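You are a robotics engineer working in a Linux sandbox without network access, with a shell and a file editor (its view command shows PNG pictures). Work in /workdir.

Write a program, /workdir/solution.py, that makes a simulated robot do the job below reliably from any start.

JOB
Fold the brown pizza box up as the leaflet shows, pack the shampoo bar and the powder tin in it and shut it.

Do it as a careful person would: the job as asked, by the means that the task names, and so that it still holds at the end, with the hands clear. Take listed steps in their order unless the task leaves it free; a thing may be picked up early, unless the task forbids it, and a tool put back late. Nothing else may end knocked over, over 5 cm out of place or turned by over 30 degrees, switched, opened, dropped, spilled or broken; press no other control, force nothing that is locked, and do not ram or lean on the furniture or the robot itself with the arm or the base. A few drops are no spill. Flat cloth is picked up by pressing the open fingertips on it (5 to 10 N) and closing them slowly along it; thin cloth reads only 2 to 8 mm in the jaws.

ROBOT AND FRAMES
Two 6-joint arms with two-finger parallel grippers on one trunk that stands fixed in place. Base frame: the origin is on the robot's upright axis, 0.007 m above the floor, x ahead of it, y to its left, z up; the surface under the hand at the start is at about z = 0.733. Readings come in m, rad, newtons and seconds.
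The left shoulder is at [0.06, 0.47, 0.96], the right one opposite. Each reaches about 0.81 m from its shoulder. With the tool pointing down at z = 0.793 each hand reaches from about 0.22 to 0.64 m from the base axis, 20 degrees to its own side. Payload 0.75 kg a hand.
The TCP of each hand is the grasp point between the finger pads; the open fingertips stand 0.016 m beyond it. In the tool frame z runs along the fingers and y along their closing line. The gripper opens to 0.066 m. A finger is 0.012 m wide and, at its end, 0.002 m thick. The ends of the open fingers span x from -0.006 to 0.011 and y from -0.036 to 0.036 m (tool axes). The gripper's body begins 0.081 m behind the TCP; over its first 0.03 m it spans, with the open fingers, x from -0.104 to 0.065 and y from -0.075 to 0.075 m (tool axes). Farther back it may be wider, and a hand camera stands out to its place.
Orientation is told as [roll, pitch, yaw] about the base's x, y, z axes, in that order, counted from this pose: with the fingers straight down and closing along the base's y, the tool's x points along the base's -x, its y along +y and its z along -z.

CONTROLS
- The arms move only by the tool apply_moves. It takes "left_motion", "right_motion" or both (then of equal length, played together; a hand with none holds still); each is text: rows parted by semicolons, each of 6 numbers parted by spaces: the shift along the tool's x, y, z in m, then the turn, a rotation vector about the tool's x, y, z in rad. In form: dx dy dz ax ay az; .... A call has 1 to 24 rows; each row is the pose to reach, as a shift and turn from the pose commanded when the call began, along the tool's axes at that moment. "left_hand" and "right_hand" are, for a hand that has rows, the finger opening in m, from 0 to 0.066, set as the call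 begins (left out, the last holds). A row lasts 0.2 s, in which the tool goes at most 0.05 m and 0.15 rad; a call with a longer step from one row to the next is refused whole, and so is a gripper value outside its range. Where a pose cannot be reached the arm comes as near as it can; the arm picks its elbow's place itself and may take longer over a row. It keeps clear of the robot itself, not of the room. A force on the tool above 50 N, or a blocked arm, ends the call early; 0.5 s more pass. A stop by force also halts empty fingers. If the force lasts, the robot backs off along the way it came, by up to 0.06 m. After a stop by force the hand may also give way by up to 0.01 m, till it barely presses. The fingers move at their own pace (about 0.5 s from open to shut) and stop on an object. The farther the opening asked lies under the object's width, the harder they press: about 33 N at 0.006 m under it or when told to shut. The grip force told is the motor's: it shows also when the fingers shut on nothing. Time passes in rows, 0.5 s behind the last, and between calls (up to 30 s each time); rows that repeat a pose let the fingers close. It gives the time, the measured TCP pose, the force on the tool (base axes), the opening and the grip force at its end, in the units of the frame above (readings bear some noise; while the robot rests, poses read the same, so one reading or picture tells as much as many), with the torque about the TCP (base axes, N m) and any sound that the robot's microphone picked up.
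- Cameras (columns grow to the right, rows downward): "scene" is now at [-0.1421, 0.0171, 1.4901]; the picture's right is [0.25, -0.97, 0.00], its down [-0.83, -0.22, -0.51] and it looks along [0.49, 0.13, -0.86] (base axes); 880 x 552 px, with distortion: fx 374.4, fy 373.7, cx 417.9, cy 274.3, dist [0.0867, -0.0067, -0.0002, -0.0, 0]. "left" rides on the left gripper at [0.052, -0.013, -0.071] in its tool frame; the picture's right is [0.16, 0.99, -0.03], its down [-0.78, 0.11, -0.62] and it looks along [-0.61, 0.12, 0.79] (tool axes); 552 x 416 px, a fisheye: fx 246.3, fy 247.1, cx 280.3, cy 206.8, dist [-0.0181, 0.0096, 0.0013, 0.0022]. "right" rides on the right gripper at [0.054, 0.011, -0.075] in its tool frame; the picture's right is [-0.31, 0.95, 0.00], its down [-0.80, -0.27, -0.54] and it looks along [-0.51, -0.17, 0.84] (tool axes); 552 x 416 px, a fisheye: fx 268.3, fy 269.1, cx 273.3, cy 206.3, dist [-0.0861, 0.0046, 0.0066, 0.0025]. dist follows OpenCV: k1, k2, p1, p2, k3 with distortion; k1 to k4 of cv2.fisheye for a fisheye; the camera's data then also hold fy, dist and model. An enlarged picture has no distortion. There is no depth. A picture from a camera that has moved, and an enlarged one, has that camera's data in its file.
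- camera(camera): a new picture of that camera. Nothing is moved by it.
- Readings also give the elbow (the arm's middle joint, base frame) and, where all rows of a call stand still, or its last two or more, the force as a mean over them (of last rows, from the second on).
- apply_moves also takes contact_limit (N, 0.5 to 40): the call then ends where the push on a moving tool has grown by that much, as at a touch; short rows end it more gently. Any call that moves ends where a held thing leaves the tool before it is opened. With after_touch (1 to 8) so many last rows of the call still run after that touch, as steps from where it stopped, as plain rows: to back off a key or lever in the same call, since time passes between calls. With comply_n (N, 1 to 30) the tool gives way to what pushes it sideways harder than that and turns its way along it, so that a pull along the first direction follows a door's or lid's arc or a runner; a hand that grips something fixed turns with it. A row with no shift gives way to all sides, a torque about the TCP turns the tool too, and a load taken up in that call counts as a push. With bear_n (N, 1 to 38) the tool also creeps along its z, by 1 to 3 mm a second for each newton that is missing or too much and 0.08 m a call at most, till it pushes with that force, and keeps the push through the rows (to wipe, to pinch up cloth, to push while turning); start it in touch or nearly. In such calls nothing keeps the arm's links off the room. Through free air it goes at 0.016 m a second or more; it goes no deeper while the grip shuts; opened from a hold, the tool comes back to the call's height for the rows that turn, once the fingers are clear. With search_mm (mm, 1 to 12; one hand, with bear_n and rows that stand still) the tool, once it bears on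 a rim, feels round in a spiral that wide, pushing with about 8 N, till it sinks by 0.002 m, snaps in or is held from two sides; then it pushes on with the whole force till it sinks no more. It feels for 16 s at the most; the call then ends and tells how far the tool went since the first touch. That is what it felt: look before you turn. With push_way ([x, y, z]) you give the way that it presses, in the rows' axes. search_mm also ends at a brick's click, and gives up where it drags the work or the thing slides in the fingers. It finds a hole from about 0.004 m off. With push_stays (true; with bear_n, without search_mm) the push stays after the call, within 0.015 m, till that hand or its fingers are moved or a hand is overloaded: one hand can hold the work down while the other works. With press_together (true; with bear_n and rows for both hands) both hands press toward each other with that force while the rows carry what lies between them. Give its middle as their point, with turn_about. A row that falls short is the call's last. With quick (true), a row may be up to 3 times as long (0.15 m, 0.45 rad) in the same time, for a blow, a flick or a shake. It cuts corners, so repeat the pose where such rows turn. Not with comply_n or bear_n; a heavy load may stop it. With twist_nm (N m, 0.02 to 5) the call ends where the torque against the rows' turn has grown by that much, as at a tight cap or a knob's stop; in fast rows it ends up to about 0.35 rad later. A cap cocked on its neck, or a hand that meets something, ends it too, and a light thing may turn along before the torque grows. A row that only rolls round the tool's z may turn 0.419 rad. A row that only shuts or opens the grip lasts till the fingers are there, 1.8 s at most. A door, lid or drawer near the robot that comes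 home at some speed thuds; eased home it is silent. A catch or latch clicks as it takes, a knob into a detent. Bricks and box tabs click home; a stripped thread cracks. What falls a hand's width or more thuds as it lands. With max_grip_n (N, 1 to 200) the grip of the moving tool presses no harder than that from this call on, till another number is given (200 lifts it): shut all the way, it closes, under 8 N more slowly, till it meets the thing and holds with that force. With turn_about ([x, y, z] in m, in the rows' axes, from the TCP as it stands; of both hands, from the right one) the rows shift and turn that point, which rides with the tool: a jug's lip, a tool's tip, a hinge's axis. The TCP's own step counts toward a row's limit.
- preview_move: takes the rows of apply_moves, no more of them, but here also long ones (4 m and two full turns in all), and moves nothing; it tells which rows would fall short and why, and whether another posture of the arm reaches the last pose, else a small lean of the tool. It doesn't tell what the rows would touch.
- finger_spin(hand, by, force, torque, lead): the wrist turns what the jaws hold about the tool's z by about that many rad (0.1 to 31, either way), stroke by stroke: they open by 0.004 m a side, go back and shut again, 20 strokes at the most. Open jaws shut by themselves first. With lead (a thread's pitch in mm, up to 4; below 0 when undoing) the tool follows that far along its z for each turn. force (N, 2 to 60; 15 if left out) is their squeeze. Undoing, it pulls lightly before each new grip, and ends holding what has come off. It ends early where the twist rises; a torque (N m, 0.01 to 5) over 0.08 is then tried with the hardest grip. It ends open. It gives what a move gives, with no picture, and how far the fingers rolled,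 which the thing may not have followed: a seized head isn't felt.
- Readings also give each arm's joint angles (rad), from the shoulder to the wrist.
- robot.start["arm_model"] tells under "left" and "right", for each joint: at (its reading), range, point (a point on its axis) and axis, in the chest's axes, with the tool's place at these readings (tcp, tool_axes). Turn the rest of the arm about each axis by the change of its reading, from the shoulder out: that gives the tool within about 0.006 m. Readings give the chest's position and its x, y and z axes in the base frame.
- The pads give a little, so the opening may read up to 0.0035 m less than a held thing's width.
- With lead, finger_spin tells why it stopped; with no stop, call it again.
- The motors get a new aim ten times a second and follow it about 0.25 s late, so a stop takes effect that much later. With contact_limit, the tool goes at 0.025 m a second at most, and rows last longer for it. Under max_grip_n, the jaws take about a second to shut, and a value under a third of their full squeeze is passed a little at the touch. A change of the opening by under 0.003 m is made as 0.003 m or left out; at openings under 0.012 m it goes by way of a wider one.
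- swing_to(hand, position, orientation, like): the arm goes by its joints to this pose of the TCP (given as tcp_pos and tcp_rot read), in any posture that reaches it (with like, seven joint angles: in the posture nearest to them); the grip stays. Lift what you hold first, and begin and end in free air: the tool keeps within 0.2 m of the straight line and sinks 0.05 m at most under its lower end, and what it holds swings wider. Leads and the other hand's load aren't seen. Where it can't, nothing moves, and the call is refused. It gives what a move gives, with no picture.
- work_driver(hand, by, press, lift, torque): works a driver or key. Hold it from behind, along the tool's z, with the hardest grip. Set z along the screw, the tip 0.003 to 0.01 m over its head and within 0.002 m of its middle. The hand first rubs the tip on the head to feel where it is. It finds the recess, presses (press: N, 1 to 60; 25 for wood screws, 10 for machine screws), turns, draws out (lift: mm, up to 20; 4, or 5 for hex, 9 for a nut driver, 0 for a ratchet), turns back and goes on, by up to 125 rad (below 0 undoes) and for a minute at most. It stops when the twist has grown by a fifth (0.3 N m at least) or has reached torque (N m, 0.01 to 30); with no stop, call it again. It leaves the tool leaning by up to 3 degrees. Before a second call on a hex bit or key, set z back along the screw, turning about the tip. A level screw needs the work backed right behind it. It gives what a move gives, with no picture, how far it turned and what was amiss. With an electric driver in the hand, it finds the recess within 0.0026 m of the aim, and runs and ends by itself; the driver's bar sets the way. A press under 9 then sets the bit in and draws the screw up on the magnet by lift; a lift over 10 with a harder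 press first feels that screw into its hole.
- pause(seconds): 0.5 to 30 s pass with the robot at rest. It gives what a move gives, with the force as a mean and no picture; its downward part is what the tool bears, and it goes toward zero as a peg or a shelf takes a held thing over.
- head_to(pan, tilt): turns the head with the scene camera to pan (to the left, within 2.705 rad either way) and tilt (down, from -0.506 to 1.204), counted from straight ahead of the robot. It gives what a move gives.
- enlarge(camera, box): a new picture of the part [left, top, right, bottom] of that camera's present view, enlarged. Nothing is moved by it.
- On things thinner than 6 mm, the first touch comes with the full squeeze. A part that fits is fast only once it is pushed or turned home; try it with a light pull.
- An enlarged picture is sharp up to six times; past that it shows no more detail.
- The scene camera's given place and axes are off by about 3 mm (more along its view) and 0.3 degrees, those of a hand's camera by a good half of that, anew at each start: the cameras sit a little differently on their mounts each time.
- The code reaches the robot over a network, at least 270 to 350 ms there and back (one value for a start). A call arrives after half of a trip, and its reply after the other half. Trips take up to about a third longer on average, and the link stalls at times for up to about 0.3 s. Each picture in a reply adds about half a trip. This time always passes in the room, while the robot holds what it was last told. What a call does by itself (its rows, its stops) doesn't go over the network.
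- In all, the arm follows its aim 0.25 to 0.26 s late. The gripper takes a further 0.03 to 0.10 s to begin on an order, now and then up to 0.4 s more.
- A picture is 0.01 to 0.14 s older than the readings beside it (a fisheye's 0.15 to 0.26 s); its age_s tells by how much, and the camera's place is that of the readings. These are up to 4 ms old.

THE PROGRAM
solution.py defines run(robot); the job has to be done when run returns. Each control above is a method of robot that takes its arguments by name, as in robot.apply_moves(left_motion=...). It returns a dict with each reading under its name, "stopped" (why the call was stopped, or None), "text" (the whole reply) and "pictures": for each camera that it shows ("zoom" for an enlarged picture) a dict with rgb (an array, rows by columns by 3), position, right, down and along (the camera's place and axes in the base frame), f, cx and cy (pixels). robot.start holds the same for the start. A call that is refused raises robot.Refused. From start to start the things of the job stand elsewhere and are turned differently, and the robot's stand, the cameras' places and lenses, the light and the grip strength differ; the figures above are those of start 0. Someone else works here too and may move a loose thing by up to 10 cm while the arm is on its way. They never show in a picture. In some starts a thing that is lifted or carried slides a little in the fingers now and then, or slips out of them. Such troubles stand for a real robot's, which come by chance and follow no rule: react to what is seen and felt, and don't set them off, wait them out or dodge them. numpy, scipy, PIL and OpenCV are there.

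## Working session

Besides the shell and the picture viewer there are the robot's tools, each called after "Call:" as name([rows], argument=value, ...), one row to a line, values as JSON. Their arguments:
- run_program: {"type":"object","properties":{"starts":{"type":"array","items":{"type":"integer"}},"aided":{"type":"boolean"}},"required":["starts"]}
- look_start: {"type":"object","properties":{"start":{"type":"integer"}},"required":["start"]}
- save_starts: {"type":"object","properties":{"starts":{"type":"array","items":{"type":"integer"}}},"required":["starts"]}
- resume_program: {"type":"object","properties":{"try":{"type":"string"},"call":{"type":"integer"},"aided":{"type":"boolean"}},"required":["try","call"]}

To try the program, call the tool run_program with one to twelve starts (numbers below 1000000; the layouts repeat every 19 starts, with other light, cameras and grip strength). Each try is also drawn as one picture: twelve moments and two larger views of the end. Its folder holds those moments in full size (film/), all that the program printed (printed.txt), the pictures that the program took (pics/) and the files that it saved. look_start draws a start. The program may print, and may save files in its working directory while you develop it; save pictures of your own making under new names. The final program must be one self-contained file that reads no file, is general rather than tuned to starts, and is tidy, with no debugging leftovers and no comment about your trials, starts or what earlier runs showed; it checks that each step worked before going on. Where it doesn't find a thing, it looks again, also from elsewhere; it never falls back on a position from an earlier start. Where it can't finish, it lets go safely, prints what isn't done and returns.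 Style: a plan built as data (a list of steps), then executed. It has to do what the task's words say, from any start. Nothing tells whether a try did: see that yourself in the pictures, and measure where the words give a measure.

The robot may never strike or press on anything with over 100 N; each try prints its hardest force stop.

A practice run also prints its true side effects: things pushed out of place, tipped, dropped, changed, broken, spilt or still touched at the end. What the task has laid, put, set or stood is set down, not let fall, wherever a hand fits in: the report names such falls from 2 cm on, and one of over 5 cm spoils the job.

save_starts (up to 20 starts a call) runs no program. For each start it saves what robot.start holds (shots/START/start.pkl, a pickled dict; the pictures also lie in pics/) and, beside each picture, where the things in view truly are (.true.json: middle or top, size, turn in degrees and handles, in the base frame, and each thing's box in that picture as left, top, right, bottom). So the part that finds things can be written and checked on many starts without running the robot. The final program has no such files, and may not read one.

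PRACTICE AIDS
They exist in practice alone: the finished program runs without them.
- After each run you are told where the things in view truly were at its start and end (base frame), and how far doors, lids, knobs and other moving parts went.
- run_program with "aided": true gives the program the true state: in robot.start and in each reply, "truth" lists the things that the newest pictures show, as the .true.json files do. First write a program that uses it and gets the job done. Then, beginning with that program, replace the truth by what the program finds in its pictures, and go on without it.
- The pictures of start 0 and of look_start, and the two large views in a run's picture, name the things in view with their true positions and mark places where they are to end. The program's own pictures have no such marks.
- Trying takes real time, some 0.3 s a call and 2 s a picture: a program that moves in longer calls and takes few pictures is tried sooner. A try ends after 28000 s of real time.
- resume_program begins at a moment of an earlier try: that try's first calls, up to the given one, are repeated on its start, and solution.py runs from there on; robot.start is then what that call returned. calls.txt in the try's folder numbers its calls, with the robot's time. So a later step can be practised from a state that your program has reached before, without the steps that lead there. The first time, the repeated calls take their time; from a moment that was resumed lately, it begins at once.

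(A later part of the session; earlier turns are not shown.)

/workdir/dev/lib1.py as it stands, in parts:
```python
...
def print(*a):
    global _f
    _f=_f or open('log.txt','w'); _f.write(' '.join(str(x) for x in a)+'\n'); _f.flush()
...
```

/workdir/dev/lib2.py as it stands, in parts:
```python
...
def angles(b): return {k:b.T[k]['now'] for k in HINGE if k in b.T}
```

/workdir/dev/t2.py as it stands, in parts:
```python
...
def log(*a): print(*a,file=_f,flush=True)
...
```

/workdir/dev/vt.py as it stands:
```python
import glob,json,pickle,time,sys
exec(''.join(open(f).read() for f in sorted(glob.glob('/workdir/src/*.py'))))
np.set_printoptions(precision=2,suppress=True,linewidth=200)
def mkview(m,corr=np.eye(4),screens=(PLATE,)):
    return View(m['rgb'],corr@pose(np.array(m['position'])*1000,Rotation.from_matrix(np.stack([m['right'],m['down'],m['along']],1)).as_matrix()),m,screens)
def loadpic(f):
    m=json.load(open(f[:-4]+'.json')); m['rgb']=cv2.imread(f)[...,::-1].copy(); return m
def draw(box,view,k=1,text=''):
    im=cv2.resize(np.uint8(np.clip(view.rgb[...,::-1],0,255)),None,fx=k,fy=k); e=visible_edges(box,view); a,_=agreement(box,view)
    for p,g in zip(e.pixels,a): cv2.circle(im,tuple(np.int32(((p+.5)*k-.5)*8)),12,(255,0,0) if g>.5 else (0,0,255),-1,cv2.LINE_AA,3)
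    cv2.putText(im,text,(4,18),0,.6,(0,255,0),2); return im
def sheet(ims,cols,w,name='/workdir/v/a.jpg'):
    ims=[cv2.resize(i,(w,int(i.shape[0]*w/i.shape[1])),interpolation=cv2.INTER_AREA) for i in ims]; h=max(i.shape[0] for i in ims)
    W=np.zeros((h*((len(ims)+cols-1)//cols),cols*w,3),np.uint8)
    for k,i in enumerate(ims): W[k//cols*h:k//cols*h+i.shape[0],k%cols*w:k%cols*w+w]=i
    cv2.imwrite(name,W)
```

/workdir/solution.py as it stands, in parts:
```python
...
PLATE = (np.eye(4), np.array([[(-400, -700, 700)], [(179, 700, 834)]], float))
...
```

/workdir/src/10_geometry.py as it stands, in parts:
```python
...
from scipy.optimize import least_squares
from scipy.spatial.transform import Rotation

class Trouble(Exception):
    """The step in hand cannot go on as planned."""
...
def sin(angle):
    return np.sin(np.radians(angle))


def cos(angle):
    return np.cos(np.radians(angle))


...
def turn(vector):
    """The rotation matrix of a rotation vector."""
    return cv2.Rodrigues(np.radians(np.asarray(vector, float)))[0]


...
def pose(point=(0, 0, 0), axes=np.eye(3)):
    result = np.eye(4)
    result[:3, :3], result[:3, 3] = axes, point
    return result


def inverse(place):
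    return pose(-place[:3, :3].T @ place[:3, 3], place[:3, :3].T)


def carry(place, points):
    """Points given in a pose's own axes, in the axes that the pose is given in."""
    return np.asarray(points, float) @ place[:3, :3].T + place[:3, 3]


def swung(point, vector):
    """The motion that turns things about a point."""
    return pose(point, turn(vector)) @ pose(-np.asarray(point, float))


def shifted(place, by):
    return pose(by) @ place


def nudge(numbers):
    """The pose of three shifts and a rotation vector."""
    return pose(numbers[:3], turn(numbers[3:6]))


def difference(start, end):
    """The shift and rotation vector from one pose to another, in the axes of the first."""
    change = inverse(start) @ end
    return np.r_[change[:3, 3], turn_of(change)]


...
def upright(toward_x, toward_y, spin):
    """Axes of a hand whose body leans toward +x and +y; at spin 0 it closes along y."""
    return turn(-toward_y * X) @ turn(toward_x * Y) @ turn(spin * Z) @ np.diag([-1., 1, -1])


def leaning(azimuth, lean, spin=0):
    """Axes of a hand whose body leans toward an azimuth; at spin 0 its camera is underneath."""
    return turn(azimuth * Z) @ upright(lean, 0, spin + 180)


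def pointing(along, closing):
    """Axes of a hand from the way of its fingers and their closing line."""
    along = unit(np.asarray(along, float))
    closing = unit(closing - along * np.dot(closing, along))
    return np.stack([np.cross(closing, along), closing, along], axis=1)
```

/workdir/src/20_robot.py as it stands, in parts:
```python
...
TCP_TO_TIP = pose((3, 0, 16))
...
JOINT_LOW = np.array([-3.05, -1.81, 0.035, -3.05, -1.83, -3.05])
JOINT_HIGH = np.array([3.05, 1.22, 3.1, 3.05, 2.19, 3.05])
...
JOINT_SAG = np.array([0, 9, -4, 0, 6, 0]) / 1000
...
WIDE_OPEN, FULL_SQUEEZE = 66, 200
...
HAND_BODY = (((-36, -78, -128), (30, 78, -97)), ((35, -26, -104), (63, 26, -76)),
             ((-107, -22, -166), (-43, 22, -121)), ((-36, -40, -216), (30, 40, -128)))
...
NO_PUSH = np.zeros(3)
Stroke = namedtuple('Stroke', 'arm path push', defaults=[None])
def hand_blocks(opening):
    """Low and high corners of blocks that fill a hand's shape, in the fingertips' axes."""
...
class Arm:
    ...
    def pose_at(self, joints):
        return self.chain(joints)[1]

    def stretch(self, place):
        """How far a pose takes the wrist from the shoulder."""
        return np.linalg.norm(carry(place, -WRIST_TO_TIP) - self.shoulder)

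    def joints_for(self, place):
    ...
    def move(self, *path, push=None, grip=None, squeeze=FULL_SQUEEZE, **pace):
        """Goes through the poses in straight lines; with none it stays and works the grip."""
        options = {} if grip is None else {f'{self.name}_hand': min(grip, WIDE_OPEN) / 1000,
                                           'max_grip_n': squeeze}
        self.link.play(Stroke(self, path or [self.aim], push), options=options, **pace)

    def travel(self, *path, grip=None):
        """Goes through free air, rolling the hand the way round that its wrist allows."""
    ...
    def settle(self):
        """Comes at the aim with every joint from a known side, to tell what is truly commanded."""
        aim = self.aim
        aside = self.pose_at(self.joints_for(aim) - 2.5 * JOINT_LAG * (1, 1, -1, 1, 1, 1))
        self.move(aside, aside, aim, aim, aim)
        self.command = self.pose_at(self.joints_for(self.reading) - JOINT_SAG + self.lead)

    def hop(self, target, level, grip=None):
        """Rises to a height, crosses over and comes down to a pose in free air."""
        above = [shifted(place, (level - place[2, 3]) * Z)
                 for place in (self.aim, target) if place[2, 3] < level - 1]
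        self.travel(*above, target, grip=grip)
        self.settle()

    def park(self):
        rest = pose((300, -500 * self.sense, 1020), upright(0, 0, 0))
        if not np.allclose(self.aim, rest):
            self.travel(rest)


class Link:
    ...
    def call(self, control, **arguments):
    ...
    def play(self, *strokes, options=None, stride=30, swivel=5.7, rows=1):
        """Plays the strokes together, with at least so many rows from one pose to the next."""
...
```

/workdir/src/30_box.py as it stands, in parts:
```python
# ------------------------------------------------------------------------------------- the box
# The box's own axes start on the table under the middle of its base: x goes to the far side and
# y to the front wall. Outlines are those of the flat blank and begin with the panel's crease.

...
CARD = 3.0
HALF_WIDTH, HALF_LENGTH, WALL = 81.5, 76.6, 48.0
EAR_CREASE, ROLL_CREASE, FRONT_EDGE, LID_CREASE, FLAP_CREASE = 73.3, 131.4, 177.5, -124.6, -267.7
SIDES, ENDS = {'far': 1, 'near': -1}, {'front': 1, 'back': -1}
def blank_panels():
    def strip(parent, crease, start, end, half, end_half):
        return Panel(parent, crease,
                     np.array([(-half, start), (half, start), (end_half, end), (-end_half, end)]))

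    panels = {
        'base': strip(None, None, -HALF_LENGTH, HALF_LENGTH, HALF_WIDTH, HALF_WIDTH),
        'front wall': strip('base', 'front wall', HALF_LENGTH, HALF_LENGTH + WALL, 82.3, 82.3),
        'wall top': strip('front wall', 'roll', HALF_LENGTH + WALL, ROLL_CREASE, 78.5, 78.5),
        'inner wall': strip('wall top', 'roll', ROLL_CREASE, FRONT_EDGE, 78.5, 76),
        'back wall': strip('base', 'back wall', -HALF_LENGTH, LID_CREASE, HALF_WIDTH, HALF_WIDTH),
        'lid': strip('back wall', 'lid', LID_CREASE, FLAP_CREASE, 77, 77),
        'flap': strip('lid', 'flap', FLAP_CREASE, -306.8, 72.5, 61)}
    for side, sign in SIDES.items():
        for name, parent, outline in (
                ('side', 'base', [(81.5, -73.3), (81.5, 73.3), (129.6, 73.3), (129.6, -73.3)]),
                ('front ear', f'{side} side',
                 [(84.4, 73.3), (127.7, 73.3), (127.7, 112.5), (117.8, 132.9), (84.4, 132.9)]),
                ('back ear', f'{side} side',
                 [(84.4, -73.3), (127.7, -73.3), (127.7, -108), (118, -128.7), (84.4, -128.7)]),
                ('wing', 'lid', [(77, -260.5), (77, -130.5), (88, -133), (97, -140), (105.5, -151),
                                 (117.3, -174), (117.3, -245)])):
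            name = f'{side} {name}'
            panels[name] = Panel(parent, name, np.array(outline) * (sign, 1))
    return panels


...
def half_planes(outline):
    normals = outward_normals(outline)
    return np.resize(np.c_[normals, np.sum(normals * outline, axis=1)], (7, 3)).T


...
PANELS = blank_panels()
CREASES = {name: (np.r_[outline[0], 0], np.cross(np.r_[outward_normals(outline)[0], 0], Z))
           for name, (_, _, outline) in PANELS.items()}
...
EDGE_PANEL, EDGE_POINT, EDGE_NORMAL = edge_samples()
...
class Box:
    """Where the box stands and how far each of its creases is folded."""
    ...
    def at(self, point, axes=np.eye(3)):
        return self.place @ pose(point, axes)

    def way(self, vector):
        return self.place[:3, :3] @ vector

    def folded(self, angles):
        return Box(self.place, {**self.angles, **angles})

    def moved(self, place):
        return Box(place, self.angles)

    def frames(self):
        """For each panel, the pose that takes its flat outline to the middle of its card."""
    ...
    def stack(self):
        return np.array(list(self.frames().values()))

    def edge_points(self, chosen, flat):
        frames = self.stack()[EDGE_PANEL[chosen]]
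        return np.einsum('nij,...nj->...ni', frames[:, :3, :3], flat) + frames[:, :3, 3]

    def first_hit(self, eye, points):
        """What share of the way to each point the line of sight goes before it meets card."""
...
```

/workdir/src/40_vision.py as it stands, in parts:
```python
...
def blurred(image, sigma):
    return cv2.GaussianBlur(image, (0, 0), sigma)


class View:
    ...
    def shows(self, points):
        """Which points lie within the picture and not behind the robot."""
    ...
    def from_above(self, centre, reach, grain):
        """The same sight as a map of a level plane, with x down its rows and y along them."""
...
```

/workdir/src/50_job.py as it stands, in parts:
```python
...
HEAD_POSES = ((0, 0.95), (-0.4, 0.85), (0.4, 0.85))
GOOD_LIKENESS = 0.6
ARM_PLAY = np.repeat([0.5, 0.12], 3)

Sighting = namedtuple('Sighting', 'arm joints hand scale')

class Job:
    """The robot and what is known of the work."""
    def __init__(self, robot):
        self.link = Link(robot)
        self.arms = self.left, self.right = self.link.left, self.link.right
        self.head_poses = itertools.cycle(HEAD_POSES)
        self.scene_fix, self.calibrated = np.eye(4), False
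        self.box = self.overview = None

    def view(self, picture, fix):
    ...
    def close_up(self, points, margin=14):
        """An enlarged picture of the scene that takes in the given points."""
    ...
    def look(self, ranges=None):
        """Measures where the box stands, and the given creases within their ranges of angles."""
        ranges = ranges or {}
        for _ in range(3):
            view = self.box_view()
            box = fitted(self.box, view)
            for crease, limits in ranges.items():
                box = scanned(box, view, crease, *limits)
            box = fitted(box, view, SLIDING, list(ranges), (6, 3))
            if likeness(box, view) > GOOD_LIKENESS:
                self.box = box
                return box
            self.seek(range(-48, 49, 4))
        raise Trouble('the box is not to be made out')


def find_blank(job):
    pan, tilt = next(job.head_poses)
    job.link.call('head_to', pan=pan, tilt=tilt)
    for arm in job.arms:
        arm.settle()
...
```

View /workdir/v/a.jpg

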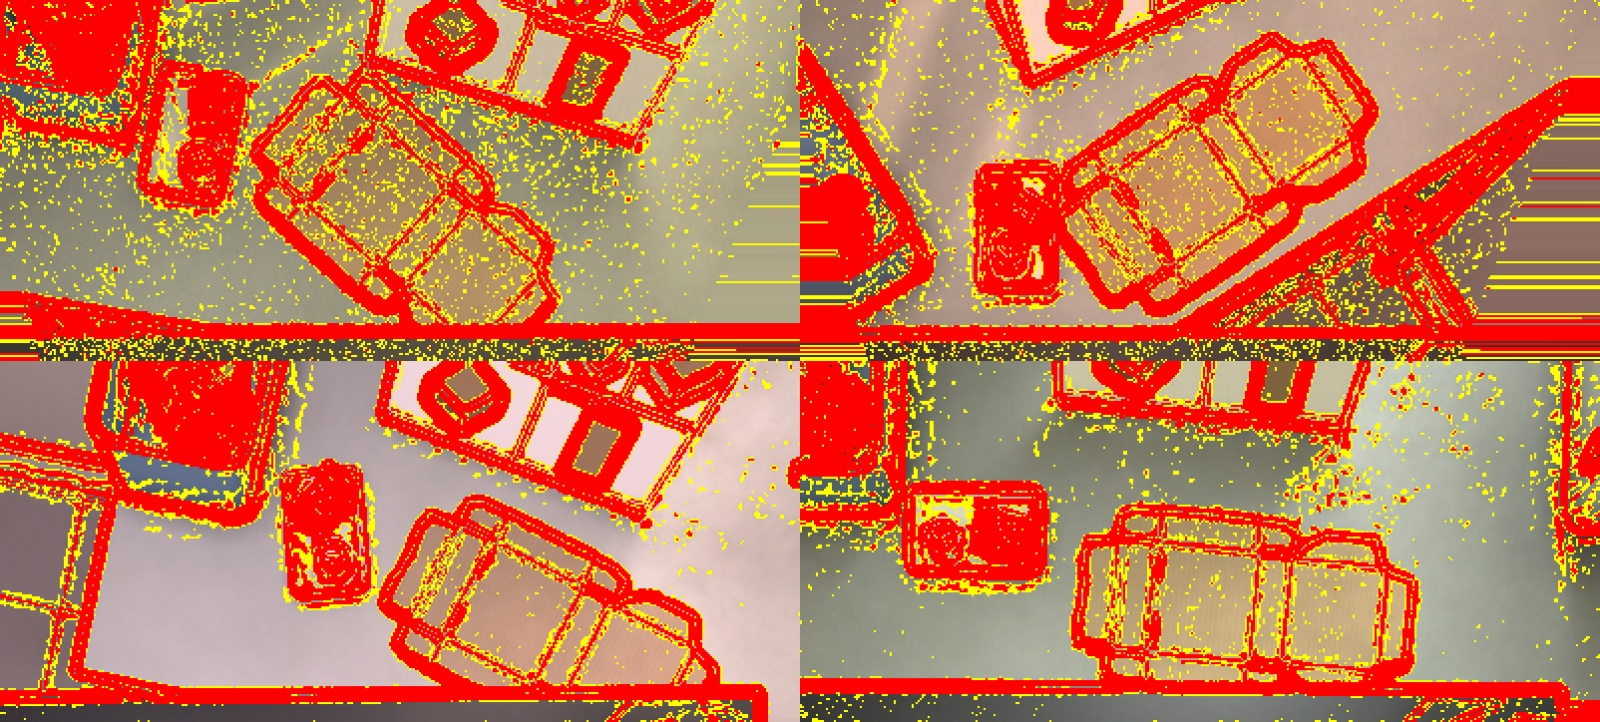

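```bash
cd /workdir && cat > src/60_fold.py <<'E'
# ------------------------------------------------------------------------------ room to work in
# A stand is where on the bench the box is best worked on: its x, y and heading, how much of a
# departure from each matters alike, and how far the work reaches toward the box's own +y.

Stand = namedtuple('Stand', 'best tolerance front')
FLAT_STAND = Stand((390, -185, 3), (12, 45, 9), 220)
ROLLING_STAND = Stand((380, -170, 3), (15, 25, 7), 110)
PACKING_STAND = Stand((372, -100, 3), (10, 30, 6), 110)
OVER_WALLS = 80


def clutter(job):
    """Points (x, y) on the outlines of all else that is on the bench, and of the bench itself."""
    middle, reach, grain = np.array([440, -180, job.box.place[2, 3]]), np.array([201, 480, 0]), 3
    view = job.close_up(middle + reach * [(-1, -1, 0), (-1, 1, 0), (1, 0, 0)], margin=4)
    light = np.log(view.from_above(middle, reach[:2], grain).rgb.mean(axis=2) + 15)
    sharp = np.abs(blurred(light, 0.8) - blurred(light, 1.8)) > 0.02
    _, labels, stats, _ = cv2.connectedComponentsWithStats(
        cv2.morphologyEx(np.uint8(sharp), cv2.MORPH_CLOSE, np.ones((3, 3))))
    cells = np.argwhere(sharp & (stats[labels, cv2.CC_STAT_AREA] > 150))
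    points = middle - reach + grain * np.c_[cells, np.zeros(len(cells))]
    own = cKDTree(job.box.edge_points(slice(None), EDGE_POINT)).query(points)[0] < 14
    return points[~own & np.isinf(job.box.first_hit(view.eye, points))
                  & view.shows(points - 14 * X), :2]


def stand_place(job, stand):
    """The pose nearest to a stand at which the box and the hands keep clear of the clutter."""
    room = half_planes(np.array([(-135, stand.front), (125, stand.front), (160, stand.front - 60),
                                 (160, -340), (-60, -340), (-135, -130)]))
    trials = []
    for steps in itertools.product(np.arange(-1.5, 2.1, 0.5), np.arange(-5, 1.1, 0.25),
                                   np.arange(-2.5, 2.6, 0.5)):
        x, y, angle = stand.best + np.multiply(stand.tolerance, steps)
        place = pose((x, y, job.box.place[2, 3]), turn(angle * Z))
        depths = (room[2] - (job.clutter - (x, y)) @ place[:2, :2] @ room[:2]).min(axis=1)
        trials.append(((depths.max(initial=0) / 5) ** 2 + np.dot(steps, steps), place))
    return min(trials, key=lambda trial: trial[0])[1]


def pin(job, arm, point, axes, force, opening=WIDE_OPEN):
    """Holds the box down by setting both fingertips on one of its points."""
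    place = job.box.at(point, axes)
    arm.hop(shifted(place, 25 * Z), job.level(OVER_WALLS), opening)
    place = job.look().at(point, axes)
    arm.move(shifted(place, 25 * Z), shifted(place, 8 * Z), place, stride=8)
    arm.move(push=-force * Z, rows=4)


def unpin(job, arm):
    arm.move(push=NO_PUSH, rows=3)
    arm.move(shifted(arm.aim, 6 * Z), job.lifted(arm.aim), stride=15, rows=2)


def slide_blank(job):
    """Slides the blank to where both hands reach it, under two fingertips."""
    job.look()
    job.clutter = clutter(job)
    job.goal = stand_place(job, FLAT_STAND)
    pin(job, job.right, (0, -40, CARD), upright(0, 0, 90), 9)
    job.right.move(job.goal @ inverse(job.box.place) @ job.right.aim, stride=8, swivel=1.7)
    job.box = job.box.moved(job.goal)
    unpin(job, job.right)


# ------------------------------------------------------------------------------ sides and ears

def astride(box, panel, out, height, lean, opening):
    """The pose of jaws across a crease of the flat box, from the place of their inner fingertip.

    That tip is `out` beyond the crease; the hand leans outward by `lean`.
    """
    point, axis = CREASES[panel]
    outward, tilt = np.cross(Z, axis), turn(-lean * axis)
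    inner = outward * (point @ outward + out) + height * Z
    return box.at(inner + tilt @ outward * opening / 2, tilt @ upright(0, 0, 90 * abs(axis[1])))


def pry(job, panel, length, gap):
    """Bends a lying panel a little further up; tells whether the jaws have shut on its faces.

    One fingertip pins the card just inside the crease while the other bites the free edge and
    rocks upward. The crease keeps some of the bend.
    """
    arm, box = job.right, job.box
    angle = box.angles[PANELS[panel].crease]
    bite, force, lean, rock = ((16, 26, 3, 25) if angle < 4 else (12, 16, 0, 45) if angle < 20 else
                               (10, 10, 0, 45) if angle < 30 else (16, 8, 0, 45))
    span = gap + length * cos(angle)
    wide = np.clip(span + 10, 20, WIDE_OPEN)
    arm.move(astride(box, panel, -gap - 2, 12, lean, wide), grip=wide, rows=2)
    arm.move(astride(box, panel, -gap - 2, CARD, lean, wide), stride=3)
    arm.move(push=-force * Z, rows=3)
    arm.move(astride(box, panel, -gap - 2, CARD, lean, span + 2 if angle < 30 else span / 2),
             grip=0, squeeze=bite, rows=6)
    span = arm.opening
    if span < 12:
        return True
    arm.move(*(astride(box, panel, -gap, CARD, lean - by, span) for by in np.linspace(0, rock, 24)))
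    if arm.opening < 12 and angle > 20:
        return True
    wide = min(span + 10, WIDE_OPEN)
    arm.move(astride(box, panel, -gap, CARD + 1.5, lean - rock + 9, wide),
             grip=wide, push=NO_PUSH, rows=4)
    arm.move(astride(box, panel, -gap, 15, 0, wide), rows=4)
    return False


def raise_side(job, side):
    """Pries a side off the table until it can be gripped, and bends it past upright."""
    arm, panel = job.right, f'{side} side'
    arm.hop(astride(job.box, panel, -6, 60, 0, 60), job.level(OVER_WALLS), WIDE_OPEN)
    for _ in range(9):
        angle = job.box.angles[panel]
        job.look({panel: (max(0, angle - 6), angle + 22)})
        if pry(job, panel, WALL, 4):
            break
    else:
        raise Trouble('it does not come off the table')
    job.expect({panel: 90})
    box = job.look({panel: (0, 120)})
    arm.move(astride(box, panel, -1.5, 4, 0, CARD), push=-5 * Z, grip=0, rows=4)
    arm.move(astride(box, panel, -3, 4, -48, CARD), swivel=3)
    arm.move(astride(box, panel, -1.5, 5, 5, CARD), push=NO_PUSH, swivel=4.5)
    arm.move(astride(box, panel, -15, 8, 0, 44), grip=44, rows=3)
    arm.move(job.lifted(arm.aim))
    job.expect({panel: 70})


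def crease_side(job, side):
    """Bends a side so far over the base that it springs back to upright."""
    arm, panel, inside = job.right, f'{side} side', 38
    arm.hop(astride(job.box, panel, -33, 70, 0, WIDE_OPEN), job.level(OVER_WALLS), WIDE_OPEN)
    box = job.look()
    top = job.overbend(panel, 162)
    arm.move(*(astride(box, panel, -33, height, 0, WIDE_OPEN) for height in (70, 12)), stride=15)
    arm.move(astride(box, panel, -inside, CARD, -3, WIDE_OPEN), push=-20 * Z, rows=5)
    for angle in np.linspace(76, top, 9):
        lean = np.interp(angle, (76, 97, 138), (3, 16, 47))
        out, up = turn((angle - lean) * Z)[:2, :2] @ (WALL, -1.5) + turn(-lean * Z)[:2, :2] @ (
            inside, -1.5)
        opening = max(out - 0.087 * up,
                      (inside * sin(angle) + 1.5 * cos(angle) + 1.5) / sin(angle - lean))
        arm.move(astride(box, panel, -inside, CARD, -lean, opening), grip=opening - 2.5, rows=3)
    arm.move(astride(box, panel, -inside, CARD, -45, WIDE_OPEN), grip=WIDE_OPEN, rows=4)
    arm.move(astride(box, panel, -inside, CARD, -15, WIDE_OPEN), push=-3 * Z)
    arm.move(*(astride(box, panel, -33, height, 0, WIDE_OPEN) for height in (12, OVER_WALLS)),
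             push=NO_PUSH)
    job.expect({panel: 90})


def hold_blank(job):
    """The left hand holds the blank down by the panel that will be the inner wall."""
    if not job.left.push.any():
        pin(job, job.left, (-10, 160, CARD), job.box.place[:3, :3].T @ leaning(103, 41), 22, 52)


def fold_ear(job, side, end):
    """Grips an ear from above and turns it so far in that it springs back to a right angle."""
    arm, panel, across, along = job.right, f'{side} {end} ear', SIDES[side], ENDS[end]

    def grasp(angle, height=28):
        point = (across * (HALF_WIDTH - 42 * sin(angle)), along * (EAR_CREASE + 42 * cos(angle)))
        return job.box.at((*point, height), upright(0, 0, across * along * (angle - 90)))

    hold_blank(job)
    start = job.box.angles[panel]
    arm.hop(grasp(start, 72), job.level(OVER_WALLS), 44)
    job.look()
    top = job.overbend(panel, 155)
    arm.move(grasp(start, 72), grasp(start), stride=15)
    arm.move(grip=0, squeeze=12, rows=6)
    arm.move(*map(grasp, np.linspace(start, top, 24)), swivel=7.5)
    arm.move(*map(grasp, np.linspace(top, 92, 11)), swivel=7.5)
    arm.move(grip=30, rows=3)
    arm.move(grasp(92, OVER_WALLS))
    job.expect({panel: 85})


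# ------------------------------------------------------------------------ front and back walls

def on_inner_wall(wall, roll, reach):
    """A point on the outside of the inner wall, near its near end and `reach` from its crease."""
    frame = Box(np.eye(4)).folded({'front wall': wall, 'roll': roll}).frames()['inner wall']
    return carry(frame, (-50, ROLL_CREASE + reach, -CARD / 2))


def curl_front(job):
    """Leaves the blank's front edge standing a little off the table."""
    if job.left.push.any():
        unpin(job, job.left)
    job.left.park()
    job.right.hop(astride(job.box, 'inner wall', -4, 30, 0, 58), job.level(OVER_WALLS), 58)
    job.look()
    pry(job, 'inner wall', FRONT_EDGE - ROLL_CREASE, 2)
    job.right.move(job.lifted(job.right.aim))
    job.expect({'roll': 3})


def roll_front(job):
    """The left hand scoops the front wall up and rolls it over the ears; the right holds."""
    left, right, opening = job.left, job.right, 34
    axes = leaning(112, 42, 90)

    def scoop(point, place=None):
        place = job.box.place if place is None else place
        return pose(carry(place, point) - axes[:, 1] * opening / 2, axes)

    left.hop(scoop((-50, 200, 40)), job.level(OVER_WALLS), opening)
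    pin(job, right, (0, -5, CARD), upright(0, -20, 90), 15, 50)
    job.look()
    left.move(scoop((-50, 194, 40)), scoop((-50, 192, 8)))
    left.move(scoop((-50, 188, 1)), push=-2 * Z, rows=3)
    left.move(scoop((-50, 164, 1)), stride=4)
    left.move(scoop(on_inner_wall(15, 9, 32)), push=NO_PUSH, stride=6)
    left.move(*(scoop(on_inner_wall(*stage)) for stage in ((28, 11, 30), (45, 11, 26))), stride=8)

    start, goal = job.box.place, stand_place(job, ROLLING_STAND)
    places = [start @ nudge(difference(start, goal) * share) for share in (0.4, 0.75, 1)]
    job.link.play(Stroke(left, [scoop(on_inner_wall(wall, 11, 26), place)
                                for wall, place in zip((58, 70, 82), places)]),
                  Stroke(right, [place @ inverse(start) @ right.aim for place in places]),
                  stride=7, swivel=1.7)
    job.box = job.box.moved(goal).folded({'front wall': 80, 'roll': 11})
    box = job.look({'front wall': (0, 92), 'roll': (0, 30)})
    if box.angles['front wall'] < 50:
        raise Trouble('the finger did not get under the front edge')
    for roll in (14, 30, 45):
        left.move(scoop(on_inner_wall(90, roll, 28)), stride=5,
                  push=box.way((0, -cos(2 * roll), -sin(2 * roll))) * min(3, roll / 9))
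    left.move(scoop((-50, 44, 46)), push=-3 * Z, rows=4)
    job.expect({'front wall': 90, 'roll': 53, 'far front ear': 90, 'near front ear': 90,
                'far side': 90, 'near side': 90})


def lock_front(job):
    """The right hand squeezes the rolled wall together and presses its tabs into their slots."""
    left, right = job.left, job.right

    def clamp(y, height):
        return job.box.at((45, y, height), upright(10, 0, 0))

    unpin(job, right)
    right.hop(job.box.at((45, 10, OVER_WALLS), upright(10, -10, 0)), job.level(OVER_WALLS), 40)
    job.look({'roll': (35, 70)})
    right.move(clamp(65, 72))
    right.move(clamp(65, 30), stride=7)
    left.move(shifted(left.aim, 30 * Z), push=NO_PUSH, stride=10)
    left.travel(shifted(left.aim, (-40, 120, 40)))
    left.park()
    right.move(clamp(66, 16), grip=30, rows=4)
    right.move(clamp(66, 7), push=-3 * Z, rows=4)
    right.move(clamp(70, 7), grip=0, push=NO_PUSH, rows=4)
    right.move(clamp(72, 8), grip=0, rows=4)
    job.expect({'roll': 90})
    for _ in range(3):
        right.move(clamp(73, 26), grip=16, push=NO_PUSH, rows=3)
        right.move(grip=0, squeeze=10, rows=5)
        right.move(clamp(73, 16), push=-12 * Z, rows=6)
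        if job.link.clicks >= 2:
            break
    right.move(grip=40, push=NO_PUSH, rows=3)
    right.move(job.lifted(right.aim))


def raise_back_wall(job):
    """Holding the front wall, moves the box to its last stand and tips it up onto its back wall."""
    arm, grasp = job.right, pose((0, 73, 18), upright(0, 0, 0))
    arm.hop(job.lifted(job.box.place @ grasp), job.level(OVER_WALLS), 44)
    box = job.look()
    arm.move(job.lifted(box.place @ grasp), box.place @ grasp, stride=15)
    arm.move(grip=0, rows=5)
    goal = stand_place(job, PACKING_STAND)
    arm.move(goal @ grasp, stride=10, swivel=2)
    tipped = [goal @ swung((0, -HALF_LENGTH, CARD / 2), angle * X) @ grasp
              for angle in range(0, 93, 4)]
    arm.move(*tipped)
    arm.move(*tipped[::-1])
    arm.move(grip=44, rows=3)
    arm.move(job.lifted(arm.aim))
    job.box = box.moved(goal).folded({'back wall': 42})


# -------------------------------------------------------------------------------------- the lid

def brace(job):
    """The left hand holds the box down by the top of its front wall."""
    if not job.left.push.any():
        pin(job, job.left, (0, 66, 51), upright(0, 50, -90), 18)


def behind_lid(job, target, opening):
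    """Brings the right hand round the raised lid to a pose behind it."""
    arm, box = job.right, job.box
    if carry(inverse(box.place), arm.aim[:3, 3])[1] > -140 or arm.aim[2, 3] > job.level(250):
        arm.travel(job.lifted(arm.aim, 250), box.at((-40, -320, 250), upright(0, -40, 0)))
    edge = carry(inverse(box.place) @ box.frames()['lid'], (0, FLAP_CREASE - 45, 0))[1] - 35
    ends = [shifted(place, box.way(Y) * min(0, edge - carry(inverse(box.place), place[:3, 3])[1]))
            for place in (arm.aim, target)]
    arm.travel(*ends, target, grip=opening)
    arm.settle()


def with_axes(place, other):
    return pose(place[:3, 3], other[:3, :3])


def fold_lid_panel(job, panel, point, slant, lifts):
    """Grips a wing or the flap by its faces and bends it over, with the lid at the given lifts."""
    arm, back = job.right, np.array([sin(slant), -cos(slant), 0])

    def grasp(lift, angle, short=0):
        frame = job.box.folded({'back wall': lift, panel: angle}).frames()[panel]
        return frame @ pose(np.r_[point, 0] + short * back, pointing(-back, Z))

    def sweep(start, end, count):
        arm.move(*(grasp(*stage) for stage in np.linspace(start, end, count)), swivel=7.5)

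    brace(job)
    rest, start = job.box.angles['back wall'], job.box.angles[panel]
    low = max(rest, 38)
    behind_lid(job, with_axes(grasp(rest, start, 55), grasp(low, start)), 50)
    rest = job.look_at_lid().angles['back wall']
    arm.move(*(with_axes(grasp(rest, start, short), grasp(low, start)) for short in (55, 0)),
             stride=15)
    arm.move(grasp(low, start), grip=0, squeeze=15, rows=7)
    sweep((low, start), (lifts[0] or low, start), 10)
    sweep((lifts[0] or low, start), (lifts[1], 119), 22)
    sweep((lifts[1], 119), (rest + 3, 61), 14)
    arm.move(grip=34, rows=3)
    arm.move(grasp(rest + 3, 61, 60 if panel == 'flap' else 110))
    job.expect({panel: 59})


def crease_wing(job, side):
    """Takes a half-raised wing from edge to edge and bends it until it stays at a right angle."""
    arm, panel, outward = job.right, f'{side} wing', SIDES[side] * X

    def grasp(lift, angle, short=0):
        frame = job.box.folded({'back wall': lift, panel: angle}).frames()[panel]
        return frame @ pose(96 * outward + (0, -215 - short, 1.5),
                            pointing((0, cos(19), sin(19)), outward))

    def sweep(start, end, count):
        arm.move(*(grasp(*stage) for stage in np.linspace(start, end, count)))

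    brace(job)
    rest, start = job.box.angles['back wall'], job.box.angles[panel]
    behind_lid(job, with_axes(grasp(rest, start, 105), grasp(max(rest, 42), start)), WIDE_OPEN)
    rest = job.look_at_lid().angles['back wall']
    top = job.overbend(panel, 162)
    arm.move(*(with_axes(grasp(rest, start, short), arm.aim) for short in (105, 0)), stride=15)
    arm.move(grasp(rest + 8, start), grip=50, rows=3)
    arm.move(grip=0, squeeze=12, rows=6)
    if not 34 < arm.opening < 47:
        raise Trouble('the wing is not between the fingers')
    sweep((rest + 8, start), (70, start), 6)
    sweep((70, start), (70, top), 24)
    sweep((70, top), (rest + 8, 95), 20)
    arm.move(grip=WIDE_OPEN, rows=3)
    arm.move(grasp(rest + 4, 95, 110))
    job.expect({panel: 90})


def lid_frames(box, swing, flap=0):
    """The panels' frames with the lid swung by an angle from lying flat: 180 is shut."""
    wall = min(swing, 90)
    return box.folded({'back wall': wall, 'lid': swing - wall, 'flap': flap}).frames()


def crease_lid(job):
    """Pushes the lid over from behind, after which it stands about upright."""
    arm = job.right

    def push(swing, short=0):
        off = CARD / 2 + np.interp(swing, (60, 100, 180), (5, 3, 1)) + short
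        point = carry(lid_frames(job.box, swing)['lid'], (0, LID_CREASE - 95, -off))
        return pose(point, job.box.way(upright(0, -np.interp(swing, (50, 180), (80, 10)), 90)))

    brace(job)
    start = job.box.angles['back wall'] + job.box.angles['lid']
    behind_lid(job, push(start, 14), 60)
    job.look_at_lid()
    arm.move(*map(push, np.linspace(start - 2, 152, 24)))
    arm.move(*map(push, np.linspace(152, 70, 17)))
    job.expect({'back wall': 45, 'lid': 40})


def shut_lid(job):
    """The right hand brings back wall and lid over; the left tucks the flap in and presses."""
    left, right = job.left, job.right

    def straddle(swing, short=0):
        behind = job.box.at((0, -80, 35))[:3, 3]
        line = carry(lid_frames(job.box, swing)['lid'],
                     np.linspace((0, LID_CREASE - 20, -2.5), (0, LID_CREASE - 70, -2.5), 200))
        on_lid = line[np.abs(np.linalg.norm(line - behind, axis=1) - 60).argmin()]
        axes = pointing(np.cross(on_lid - behind, job.box.way(X)), on_lid - behind)
        return pose((behind + on_lid) / 2 - short * job.box.way(Y), axes)

    def front(y, height):
        return job.box.at((0, y, height), upright(0, 55, -90))

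    def tuck(swing, flap):
        point = carry(lid_frames(job.box, swing, flap)['flap'], (0, FLAP_CREASE - 20, -3.5))
        return with_axes(pose(point), front(0, 0))

    brace(job)
    right.travel(straddle(125, 80), grip=60)
    right.settle()
    job.look()
    right.move(straddle(125, 50), *map(straddle, np.linspace(125, 155, 8)), stride=8)
    left.move(push=NO_PUSH, rows=3)
    left.move(front(80, 58), front(120, 65), front(115, 120))
    job.expect({'back wall': 88, 'lid': 62})
    box = job.look({'lid': (50, 72), 'flap': (35, 80)})
    left.move(tuck(155, 25))
    left.move(*(tuck(155, flap) for flap in np.linspace(25, 108, 10)), push=box.way((0, -2.5, -1)))
    swings = np.linspace(155, 169, 10)
    job.link.play(Stroke(left, [tuck(swing, 108) for swing in swings]),
                  Stroke(right, [straddle(swing) for swing in swings], box.way((0, 3, -2))))
    left.move(front(90, 68), push=NO_PUSH, stride=6)
    right.move(push=-2 * Z)
    left.move(front(90, 100), front(50, 92))
    left.move(front(52, 54), stride=6)
    left.move(push=-8 * Z, rows=4)
    right.move(right.aim @ pose(-60 * Z), push=NO_PUSH)
    job.link.call('pause', seconds=10)
    left.move(push=NO_PUSH, rows=3)
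    left.move(front(55, 130), stride=8)
    for arm in job.arms:
        arm.park()
    job.expect({crease: 90 for crease in job.box.angles if crease})


E
python - <<'P'
s=open('src/10_geometry.py').read().replace('from scipy.spatial.transform','from scipy.spatial import cKDTree\nfrom scipy.spatial.transform'); open('src/10_geometry.py','w').write(s)
s=open('src/50_job.py').read()
s=s.replace('''        self.box = self.overview = None
''','''        self.box = self.overview = self.clutter = self.goal = None
        self.bends = {}

    def level(self, height):
        return self.box.place[2, 3] + height

    def lifted(self, place, height=OVER_WALLS):
        return shifted(place, max(0, self.level(height) - place[2, 3]) * Z)

    def expect(self, angles):
        self.box = self.box.folded(angles)

    def overbend(self, crease, usual):
        """How far to bend a crease so that it rests upright, going by how it sprang back before."""
        if crease in self.bends and self.box.angles[crease] > 70:
            usual = self.bends[crease] + (90 - self.box.angles[crease]) / KEPT_BEND
        self.bends[crease] = min(usual, 174)
        return self.bends[crease]
''')
s=s.replace('''        raise Trouble('the box is not to be made out')
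''','''        raise Trouble('the box is not to be made out')

    def look_at_lid(self, ranges=None):
        wall, lid = self.box.angles['back wall'], self.box.angles['lid']
        return self.look({'back wall': (wall - 20, wall + 15), 'lid': (lid - 4, lid + 4),
                          **(ranges or {})})
''')
s=s.replace("GOOD_LIKENESS = 0.6\n","GOOD_LIKENESS = 0.6\nOVER_WALLS = 80\nKEPT_BEND = 0.62\n")
open('src/50_job.py','w').write(s)
s=open('src/60_fold.py').read().replace("OVER_WALLS = 80\n",""); open('src/60_fold.py','w').write(s)
P
cat > src/90_plan.py <<'E'
# ------------------------------------------------------------------------------------- the plan

Step = namedtuple('Step', 'name action arguments check tries')


def blank_found(job):
    return job.box is not None


def calibrated(job):
    return job.calibrated


def at_stand(job):
    miss = difference(job.goal, job.look().place)
    return np.linalg.norm(miss[:2]) < 12 and abs(miss[5]) < 4


def folded_to(crease, low, high, widest=115):
    """A check that a crease rests within some angles."""
    def check(job):
        look = job.look_at_lid if job.box.angles['back wall'] > 0 else job.look
        return low <= look({crease: (0, widest)}).angles[crease] <= high
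    return check


def tabs_home(job):
    return job.link.clicks >= 2


PLAN = [
    Step('find the flat box', find_blank, (), blank_found, 3),
    Step('calibrate on it', calibrate, (), calibrated, 3),
    Step('slide it within reach', slide_blank, (), at_stand, 4),
    *(step for side in SIDES for step in (
        Step(f'raise the {side} side', raise_side, (side,), folded_to(f'{side} side', 52, 105), 3),
        Step(f'crease the {side} side', crease_side, (side,),
             folded_to(f'{side} side', 82, 105), 3))),
    *(Step(f'fold the {side} {end} ear in', fold_ear, (side, end),
           folded_to(f'{side} {end} ear', 72, 110), 3)
      for side, end in (('far', 'back'), ('near', 'back'), ('near', 'front'), ('far', 'front'))),
    Step('curl the front edge', curl_front, (), folded_to('roll', 1.2, 30, 20), 3),
    Step('roll the front wall over the ears', roll_front, (), folded_to('roll', 40, 70, 70), 3),
    Step('lock its tabs', lock_front, (), tabs_home, 1),
    Step('raise the back wall', raise_back_wall, (), folded_to('back wall', 22, 70, 70), 2),
    Step('fold the near wing', fold_lid_panel, ('near wing', (-104, -228), -10, (90, 90)),
         folded_to('near wing', 45, 100), 3),
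    Step('crease the near wing', crease_wing, ('near',), folded_to('near wing', 83, 105), 3),
    Step('fold the far wing', fold_lid_panel, ('far wing', (104, -228), 17, (65, 65)),
         folded_to('far wing', 45, 100), 3),
    Step('crease the far wing', crease_wing, ('far',), folded_to('far wing', 83, 105), 3),
    Step('fold the flap', fold_lid_panel, ('flap', (0, -286), 0, (None, 20)),
         folded_to('flap', 45, 90), 3),
    Step('crease the lid', crease_lid, (), folded_to('lid', 15, 70, 70), 2),
    Step('shut the lid', shut_lid, (), folded_to('lid', 85, 100, 100), 1),
]


def let_go(job):
    """Opens both hands and draws them back from whatever they touch."""
    for arm in job.arms:
        try:
            arm.move(grip=min(arm.opening + 25, WIDE_OPEN), push=NO_PUSH, rows=4)
            if job.box is not None and arm.aim[2, 3] < job.level(250):
                arm.move(shifted(arm.aim @ pose(-55 * Z), 10 * Z), stride=12)
                arm.travel(job.lifted(arm.aim, 130))
            arm.park()
        except Trouble as trouble:
            print(f'The {arm.name} hand could not draw back: {trouble}.')


def perform(job, step):
    for _ in range(step.tries):
        try:
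            step.action(job, *step.arguments)
            if step.check(job):
                return True
            print(f'Trying to {step.name}: the check did not pass.')
        except Trouble as trouble:
            print(f'Trying to {step.name}: {trouble}.')
            let_go(job)
    return False


def run(robot):
    job = Job(robot)
    for index, step in enumerate(PLAN):
        if not perform(job, step):
            let_go(job)
            print('Not done:', '; '.join(later.name for later in PLAN[index:]) + '.')
            return
    print('The box is folded, packed and shut.')
E
cat > dev/dry2.py <<'E'
exec(open('/workdir/dev/vt.py').read())
# kinematic dry run: python dev/dry2.py "flat x,y,yaw" "roll" "pack" [z]
class Fake:
    class Refused(Exception): pass
    start=pickle.load(open('/workdir/shots/4/start.pkl','rb'))
    def pause(s,**k): return {}
g=np.stack(np.meshgrid(*[np.linspace(0,1,4)]*3),-1).reshape(-1,3); BODY=np.concatenate([np.array(a)+(np.array(c)-a)*g for a,c in HAND_BODY])
def gap(P,blocks): return np.linalg.norm(np.maximum(0,np.maximum(blocks[0]-P[:,None],P[:,None]-blocks[1])),axis=2).min()
def dry(stands,z=736,easel=None,steps=None):
    job=Job(Fake()); W={a:66 for a in job.arms}; M={}; P={s:pose((x,y,z),turn(a*Z)) for s,(x,y,a) in zip((FLAT_STAND,ROLLING_STAND,PACKING_STAND),stands)}; Q={}
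    job.box=Box(P[FLAT_STAND]); job.look=lambda *a,**k:job.box; globals()['stand_place']=lambda j,s:P[s]; job.link.clicks=2
    def low(k,v): M[k]=min(M.get(k,999),v)
    def send(arms,orders,options):
        for i in range(len(orders[0])):
            for a,o in zip(arms,orders): a.command=o[i]
            for a in arms:
                T=a.command; B=carry(T,BODY); n=a.name[0]; o=job.arms[a is job.left]; q=a.joints_for(T)
                low(n+'.reach',606-a.stretch(T)); low(n+'.joint',np.degrees(min(*(q-JOINT_LOW)[[0,1,3,5]],*(JOINT_HIGH-q)))); low(n+'.sing',np.degrees(q[4])); low(n+'.table',B[:,2].min()-z+np.linalg.norm(a.push)*.5); low(n+'.plate',gap(B,PLATE[1]))
                low('hands',gap(carry(inverse(o.command),B),hand_blocks(W[o]))); low(n+'.jump',50-np.degrees(abs(q-Q.get(a,q)).max())); Q[a]=q
                if easel is not None:
                    E=carry(inverse(easel),B); low(n+'.easel',np.maximum(abs(E[:,1])-210,E[:,2]*cos(54)-E[:,0]*sin(54)).min())
        for a in arms:
            T=a.pose_at(a.joints_for(a.command)+JOINT_SAG-a.lead)@inverse(TCP_TO_TIP); W[a]=options.get(a.name+'_hand',W[a]/1000)*1000; w=W[a]
            if w==0 and 'crease' in step.name: w=40
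            if w==0 and 'curl' in step.name: w=48
            if w==0 and 'raise' in step.name and job.n<12: w=52
            job.n+=1; job.link.reply={**job.link.reply,a.name+'_tcp_pos':T[:3,3]/1000,a.name+'_tcp_rot':Rotation.from_matrix(T[:3,:3]@upright(0,0,0)).as_euler('xyz'),a.name+'_gripper_width':w/1000}
        return len(orders[0])
    job.link.send=send; step=PLAN[0]; job.n=0
    for a in job.arms: a.park()
    for step in PLAN[3:]:
        if 'pack' in step.name: continue
        M.clear(); job.n=0
        try: step.action(job,*step.arguments)
        except Trouble as t: M[str(t)]=0
        bad={k:round(v) for k,v in M.items() if v<14}
        if bad: print('  ',step.name,bad)
if __name__=='__main__':
    for a in sys.argv[1:]:
        v=eval(a); print(v); dry(v[:3],easel=pose((*v[3][:2],736),turn(v[3][2]*Z))@pose((-96,0,0)) if len(v)>3 else None)
E
python dev/dry2.py "(390,-185,3),(380,-170,3),(372,-100,3)" "(372,-320,-15),(365,-215,-7),(360,-215,-7),(646,-350,-21)" "(405,-185,20),(390,-160,15),(380,-100,12)"
```

```text
((390, -185, 3), (380, -170, 3), (372, -100, 3))
   raise the far side {'r.joint': 10, 'the work is out of reach of the right hand': 0}
   crease the far side {'r.reach': 6, 'r.joint': -5, 'the work is out of reach of the right hand': 0}
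   raise the near side {'r.reach': 4, 'r.joint': -3, 'r.table': 9, 'r.plate': 0}
   crease the near side {'r.plate': 0}
   fold the far back ear in {'l.table': -5}
   fold the near front ear in {'hands': 0}
   fold the far front ear in {'r.joint': 12}
   curl the front edge {'l.table': 9, 'hands': 10, 'r.joint': 5}
   roll the front wall over the ears {'l.joint': 6, 'l.sing': 3, 'l.table': -48, 'hands': 1}
   lock its tabs {'hands': 0, 'l.sing': 9}
   fold the near wing {'hands': 0, 'r.reach': 13, 'r.joint': -51, 'r.table': -313, 'the work is out of reach of the right hand': 0}
   crease the near wing {'the work is out of reach of the right hand': 0}
   fold the far wing {'the work is out of reach of the right hand': 0}
   crease the far wing {'the work is out of reach of the right hand': 0}
   fold the flap {'the work is out of reach of the right hand': 0}
   crease the lid {'r.joint': -42, 'r.table': -272}
   shut the lid {'r.joint': -10, 'r.table': -153, 'hands': 13, 'the work is out of reach of the right hand': 0}
((372, -320, -15), (365, -215, -7), (360, -215, -7), (646, -350, -21))
   raise the far side {'r.joint': 5, 'r.table': 8, 'r.easel': -36}
   crease the far side {'r.joint': -3, 'r.table': 2, 'r.easel': -68}
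   raise the near side {'r.table': 12, 'r.plate': 0}
   crease the near side {'r.plate': 0}
   fold the far back ear in {'l.joint': -5, 'l.table': -27}
   fold the near front ear in {'hands': 3}
   curl the front edge {'l.joint': -3, 'l.table': -20}
   roll the front wall over the ears {'l.reach': 5, 'l.joint': -13, 'l.sing': 8, 'l.table': -47, 'hands': 6}
   lock its tabs {'hands': 2, 'l.sing': 11}
   fold the near wing {'l.joint': 6, 'hands': 0, 'r.joint': -53, 'r.table': -313, 'r.plate': 0, 'the work is out of reach of the right hand': 0}
   crease the near wing {'r.reach': 0, 'r.joint': -78, 'r.table': -365, 'r.jump': -304, 'r.easel': -6, 'the work is out of reach of the right hand': 0}
   fold the far wing {'the work is out of reach of the right hand': 0}
   crease the far wing {'the work is out of reach of the right hand': 0}
   fold the flap {'the work is out of reach of the right hand': 0}
   crease the lid {'r.joint': -58, 'r.table': -318, 'r.jump': -308, 'r.easel': -6}
   shut the lid {'r.joint': -7, 'r.sing': 11, 'r.table': -151, 'hands': 0, 'r.easel': 8, 'l.reach': 12, 'l.joint': -16, 'l.table': -113}
((405, -185, 20), (390, -160, 15), (380, -100, 12))
   raise the far side {'r.joint': 2, 'the work is out of reach of the right hand': 0}
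   crease the far side {'r.reach': 5, 'r.joint': -6, 'the work is out of reach of the right hand': 0}
   raise the near side {'r.reach': 1, 'r.joint': -2, 'r.sing': 12, 'r.table': 10, 'r.plate': 0, 'r.jump': 13}
   crease the near side {'r.sing': 12, 'r.plate': 0}
   fold the far back ear in {'l.sing': 12, 'l.table': -4}
   fold the near front ear in {'hands': 0}
   fold the far front ear in {'r.joint': 13, 'hands': 13}
   curl the front edge {'l.sing': 13, 'l.table': 9, 'hands': 5, 'r.joint': 12}
   roll the front wall over the ears {'l.joint': 5, 'l.sing': 2, 'l.table': -48, 'hands': 0}
   lock its tabs {'r.joint': 11, 'hands': 0, 'l.sing': 9}
   fold the near wing {'hands': 0, 'r.joint': -52, 'r.table': -313, 'the work is out of reach of the right hand': 0}
   crease the near wing {'the work is out of reach of the right hand': 0}
   fold the far wing {'the work is out of reach of the right hand': 0}
   crease the far wing {'the work is out of reach of the right hand': 0}
   fold the flap {'the work is out of reach of the right hand': 0}
   crease the lid {'r.joint': -43, 'r.table': -277}
   shut the lid {'r.joint': -9, 'r.table': -151, 'the work is out of reach of the right hand': 0}
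```

```bash
cd /workdir && sed -i 's/np.cross(np.r_\[outward_normals(outline)\[0\], 0\], Z))/np.cross(Z, np.r_[outward_normals(outline)[0], 0]))/' src/30_box.py && python dev/dry2.py "(390,-185,3),(380,-170,3),(372,-100,3)" "(372,-320,-15),(365,-215,-7),(360,-215,-7),(646,-350,-21)" "(405,-185,20),(390,-160,15),(380,-100,12)"
```

```text
((390, -185, 3), (380, -170, 3), (372, -100, 3))
   raise the far side {'r.table': 6}
   crease the far side {'r.table': 7}
   raise the near side {'r.table': 9, 'r.plate': 8}
   crease the near side {'r.joint': 10, 'r.table': 6}
   fold the far back ear in {'l.table': -5}
   fold the near front ear in {'hands': 0}
   fold the far front ear in {'r.joint': 12}
   curl the front edge {'l.table': 9, 'hands': 10, 'r.joint': 10}
   roll the front wall over the ears {'l.sing': 6, 'hands': 0}
   lock its tabs {'hands': 0, 'l.sing': 9}
   fold the near wing {'hands': 0, 'r.reach': 13, 'r.joint': 5}
   crease the lid {'r.joint': 11}
((372, -320, -15), (365, -215, -7), (360, -215, -7), (646, -350, -21))
   raise the far side {'r.table': 9}
   crease the far side {'r.table': 14}
   raise the near side {'r.table': 10, 'r.plate': 0}
   crease the near side {'r.table': 13}
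   fold the far back ear in {'l.joint': -5, 'l.table': -27}
   fold the near front ear in {'hands': 3}
   curl the front edge {'l.joint': -3, 'l.table': -20}
   roll the front wall over the ears {'l.joint': 6, 'hands': 0}
   lock its tabs {'hands': 1, 'l.sing': 11}
   fold the near wing {'l.joint': 6, 'hands': 0, 'r.joint': 4, 'r.plate': 6}
   crease the near wing {'r.joint': 10, 'r.plate': 0}
   crease the lid {'r.joint': 3}
   shut the lid {'l.joint': 6}
((405, -185, 20), (390, -160, 15), (380, -100, 12))
   raise the far side {'r.joint': 9, 'r.sing': 12, 'r.table': 6}
   crease the far side {'r.sing': 12, 'r.table': 6}
   raise the near side {'r.joint': 11, 'r.table': 9}
   crease the near side {'r.joint': 5, 'r.table': 5}
   fold the far back ear in {'l.sing': 12, 'l.table': -4}
   fold the near front ear in {'hands': 0}
   fold the far front ear in {'r.joint': 13, 'hands': 13}
   curl the front edge {'l.sing': 13, 'l.table': 9, 'hands': 5}
   roll the front wall over the ears {'l.sing': 2, 'hands': 0}
   lock its tabs {'r.joint': 11, 'hands': 0, 'l.sing': 9}
   fold the near wing {'hands': 0}
   fold the far wing {'r.reach': 10, 'r.joint': 6}
```

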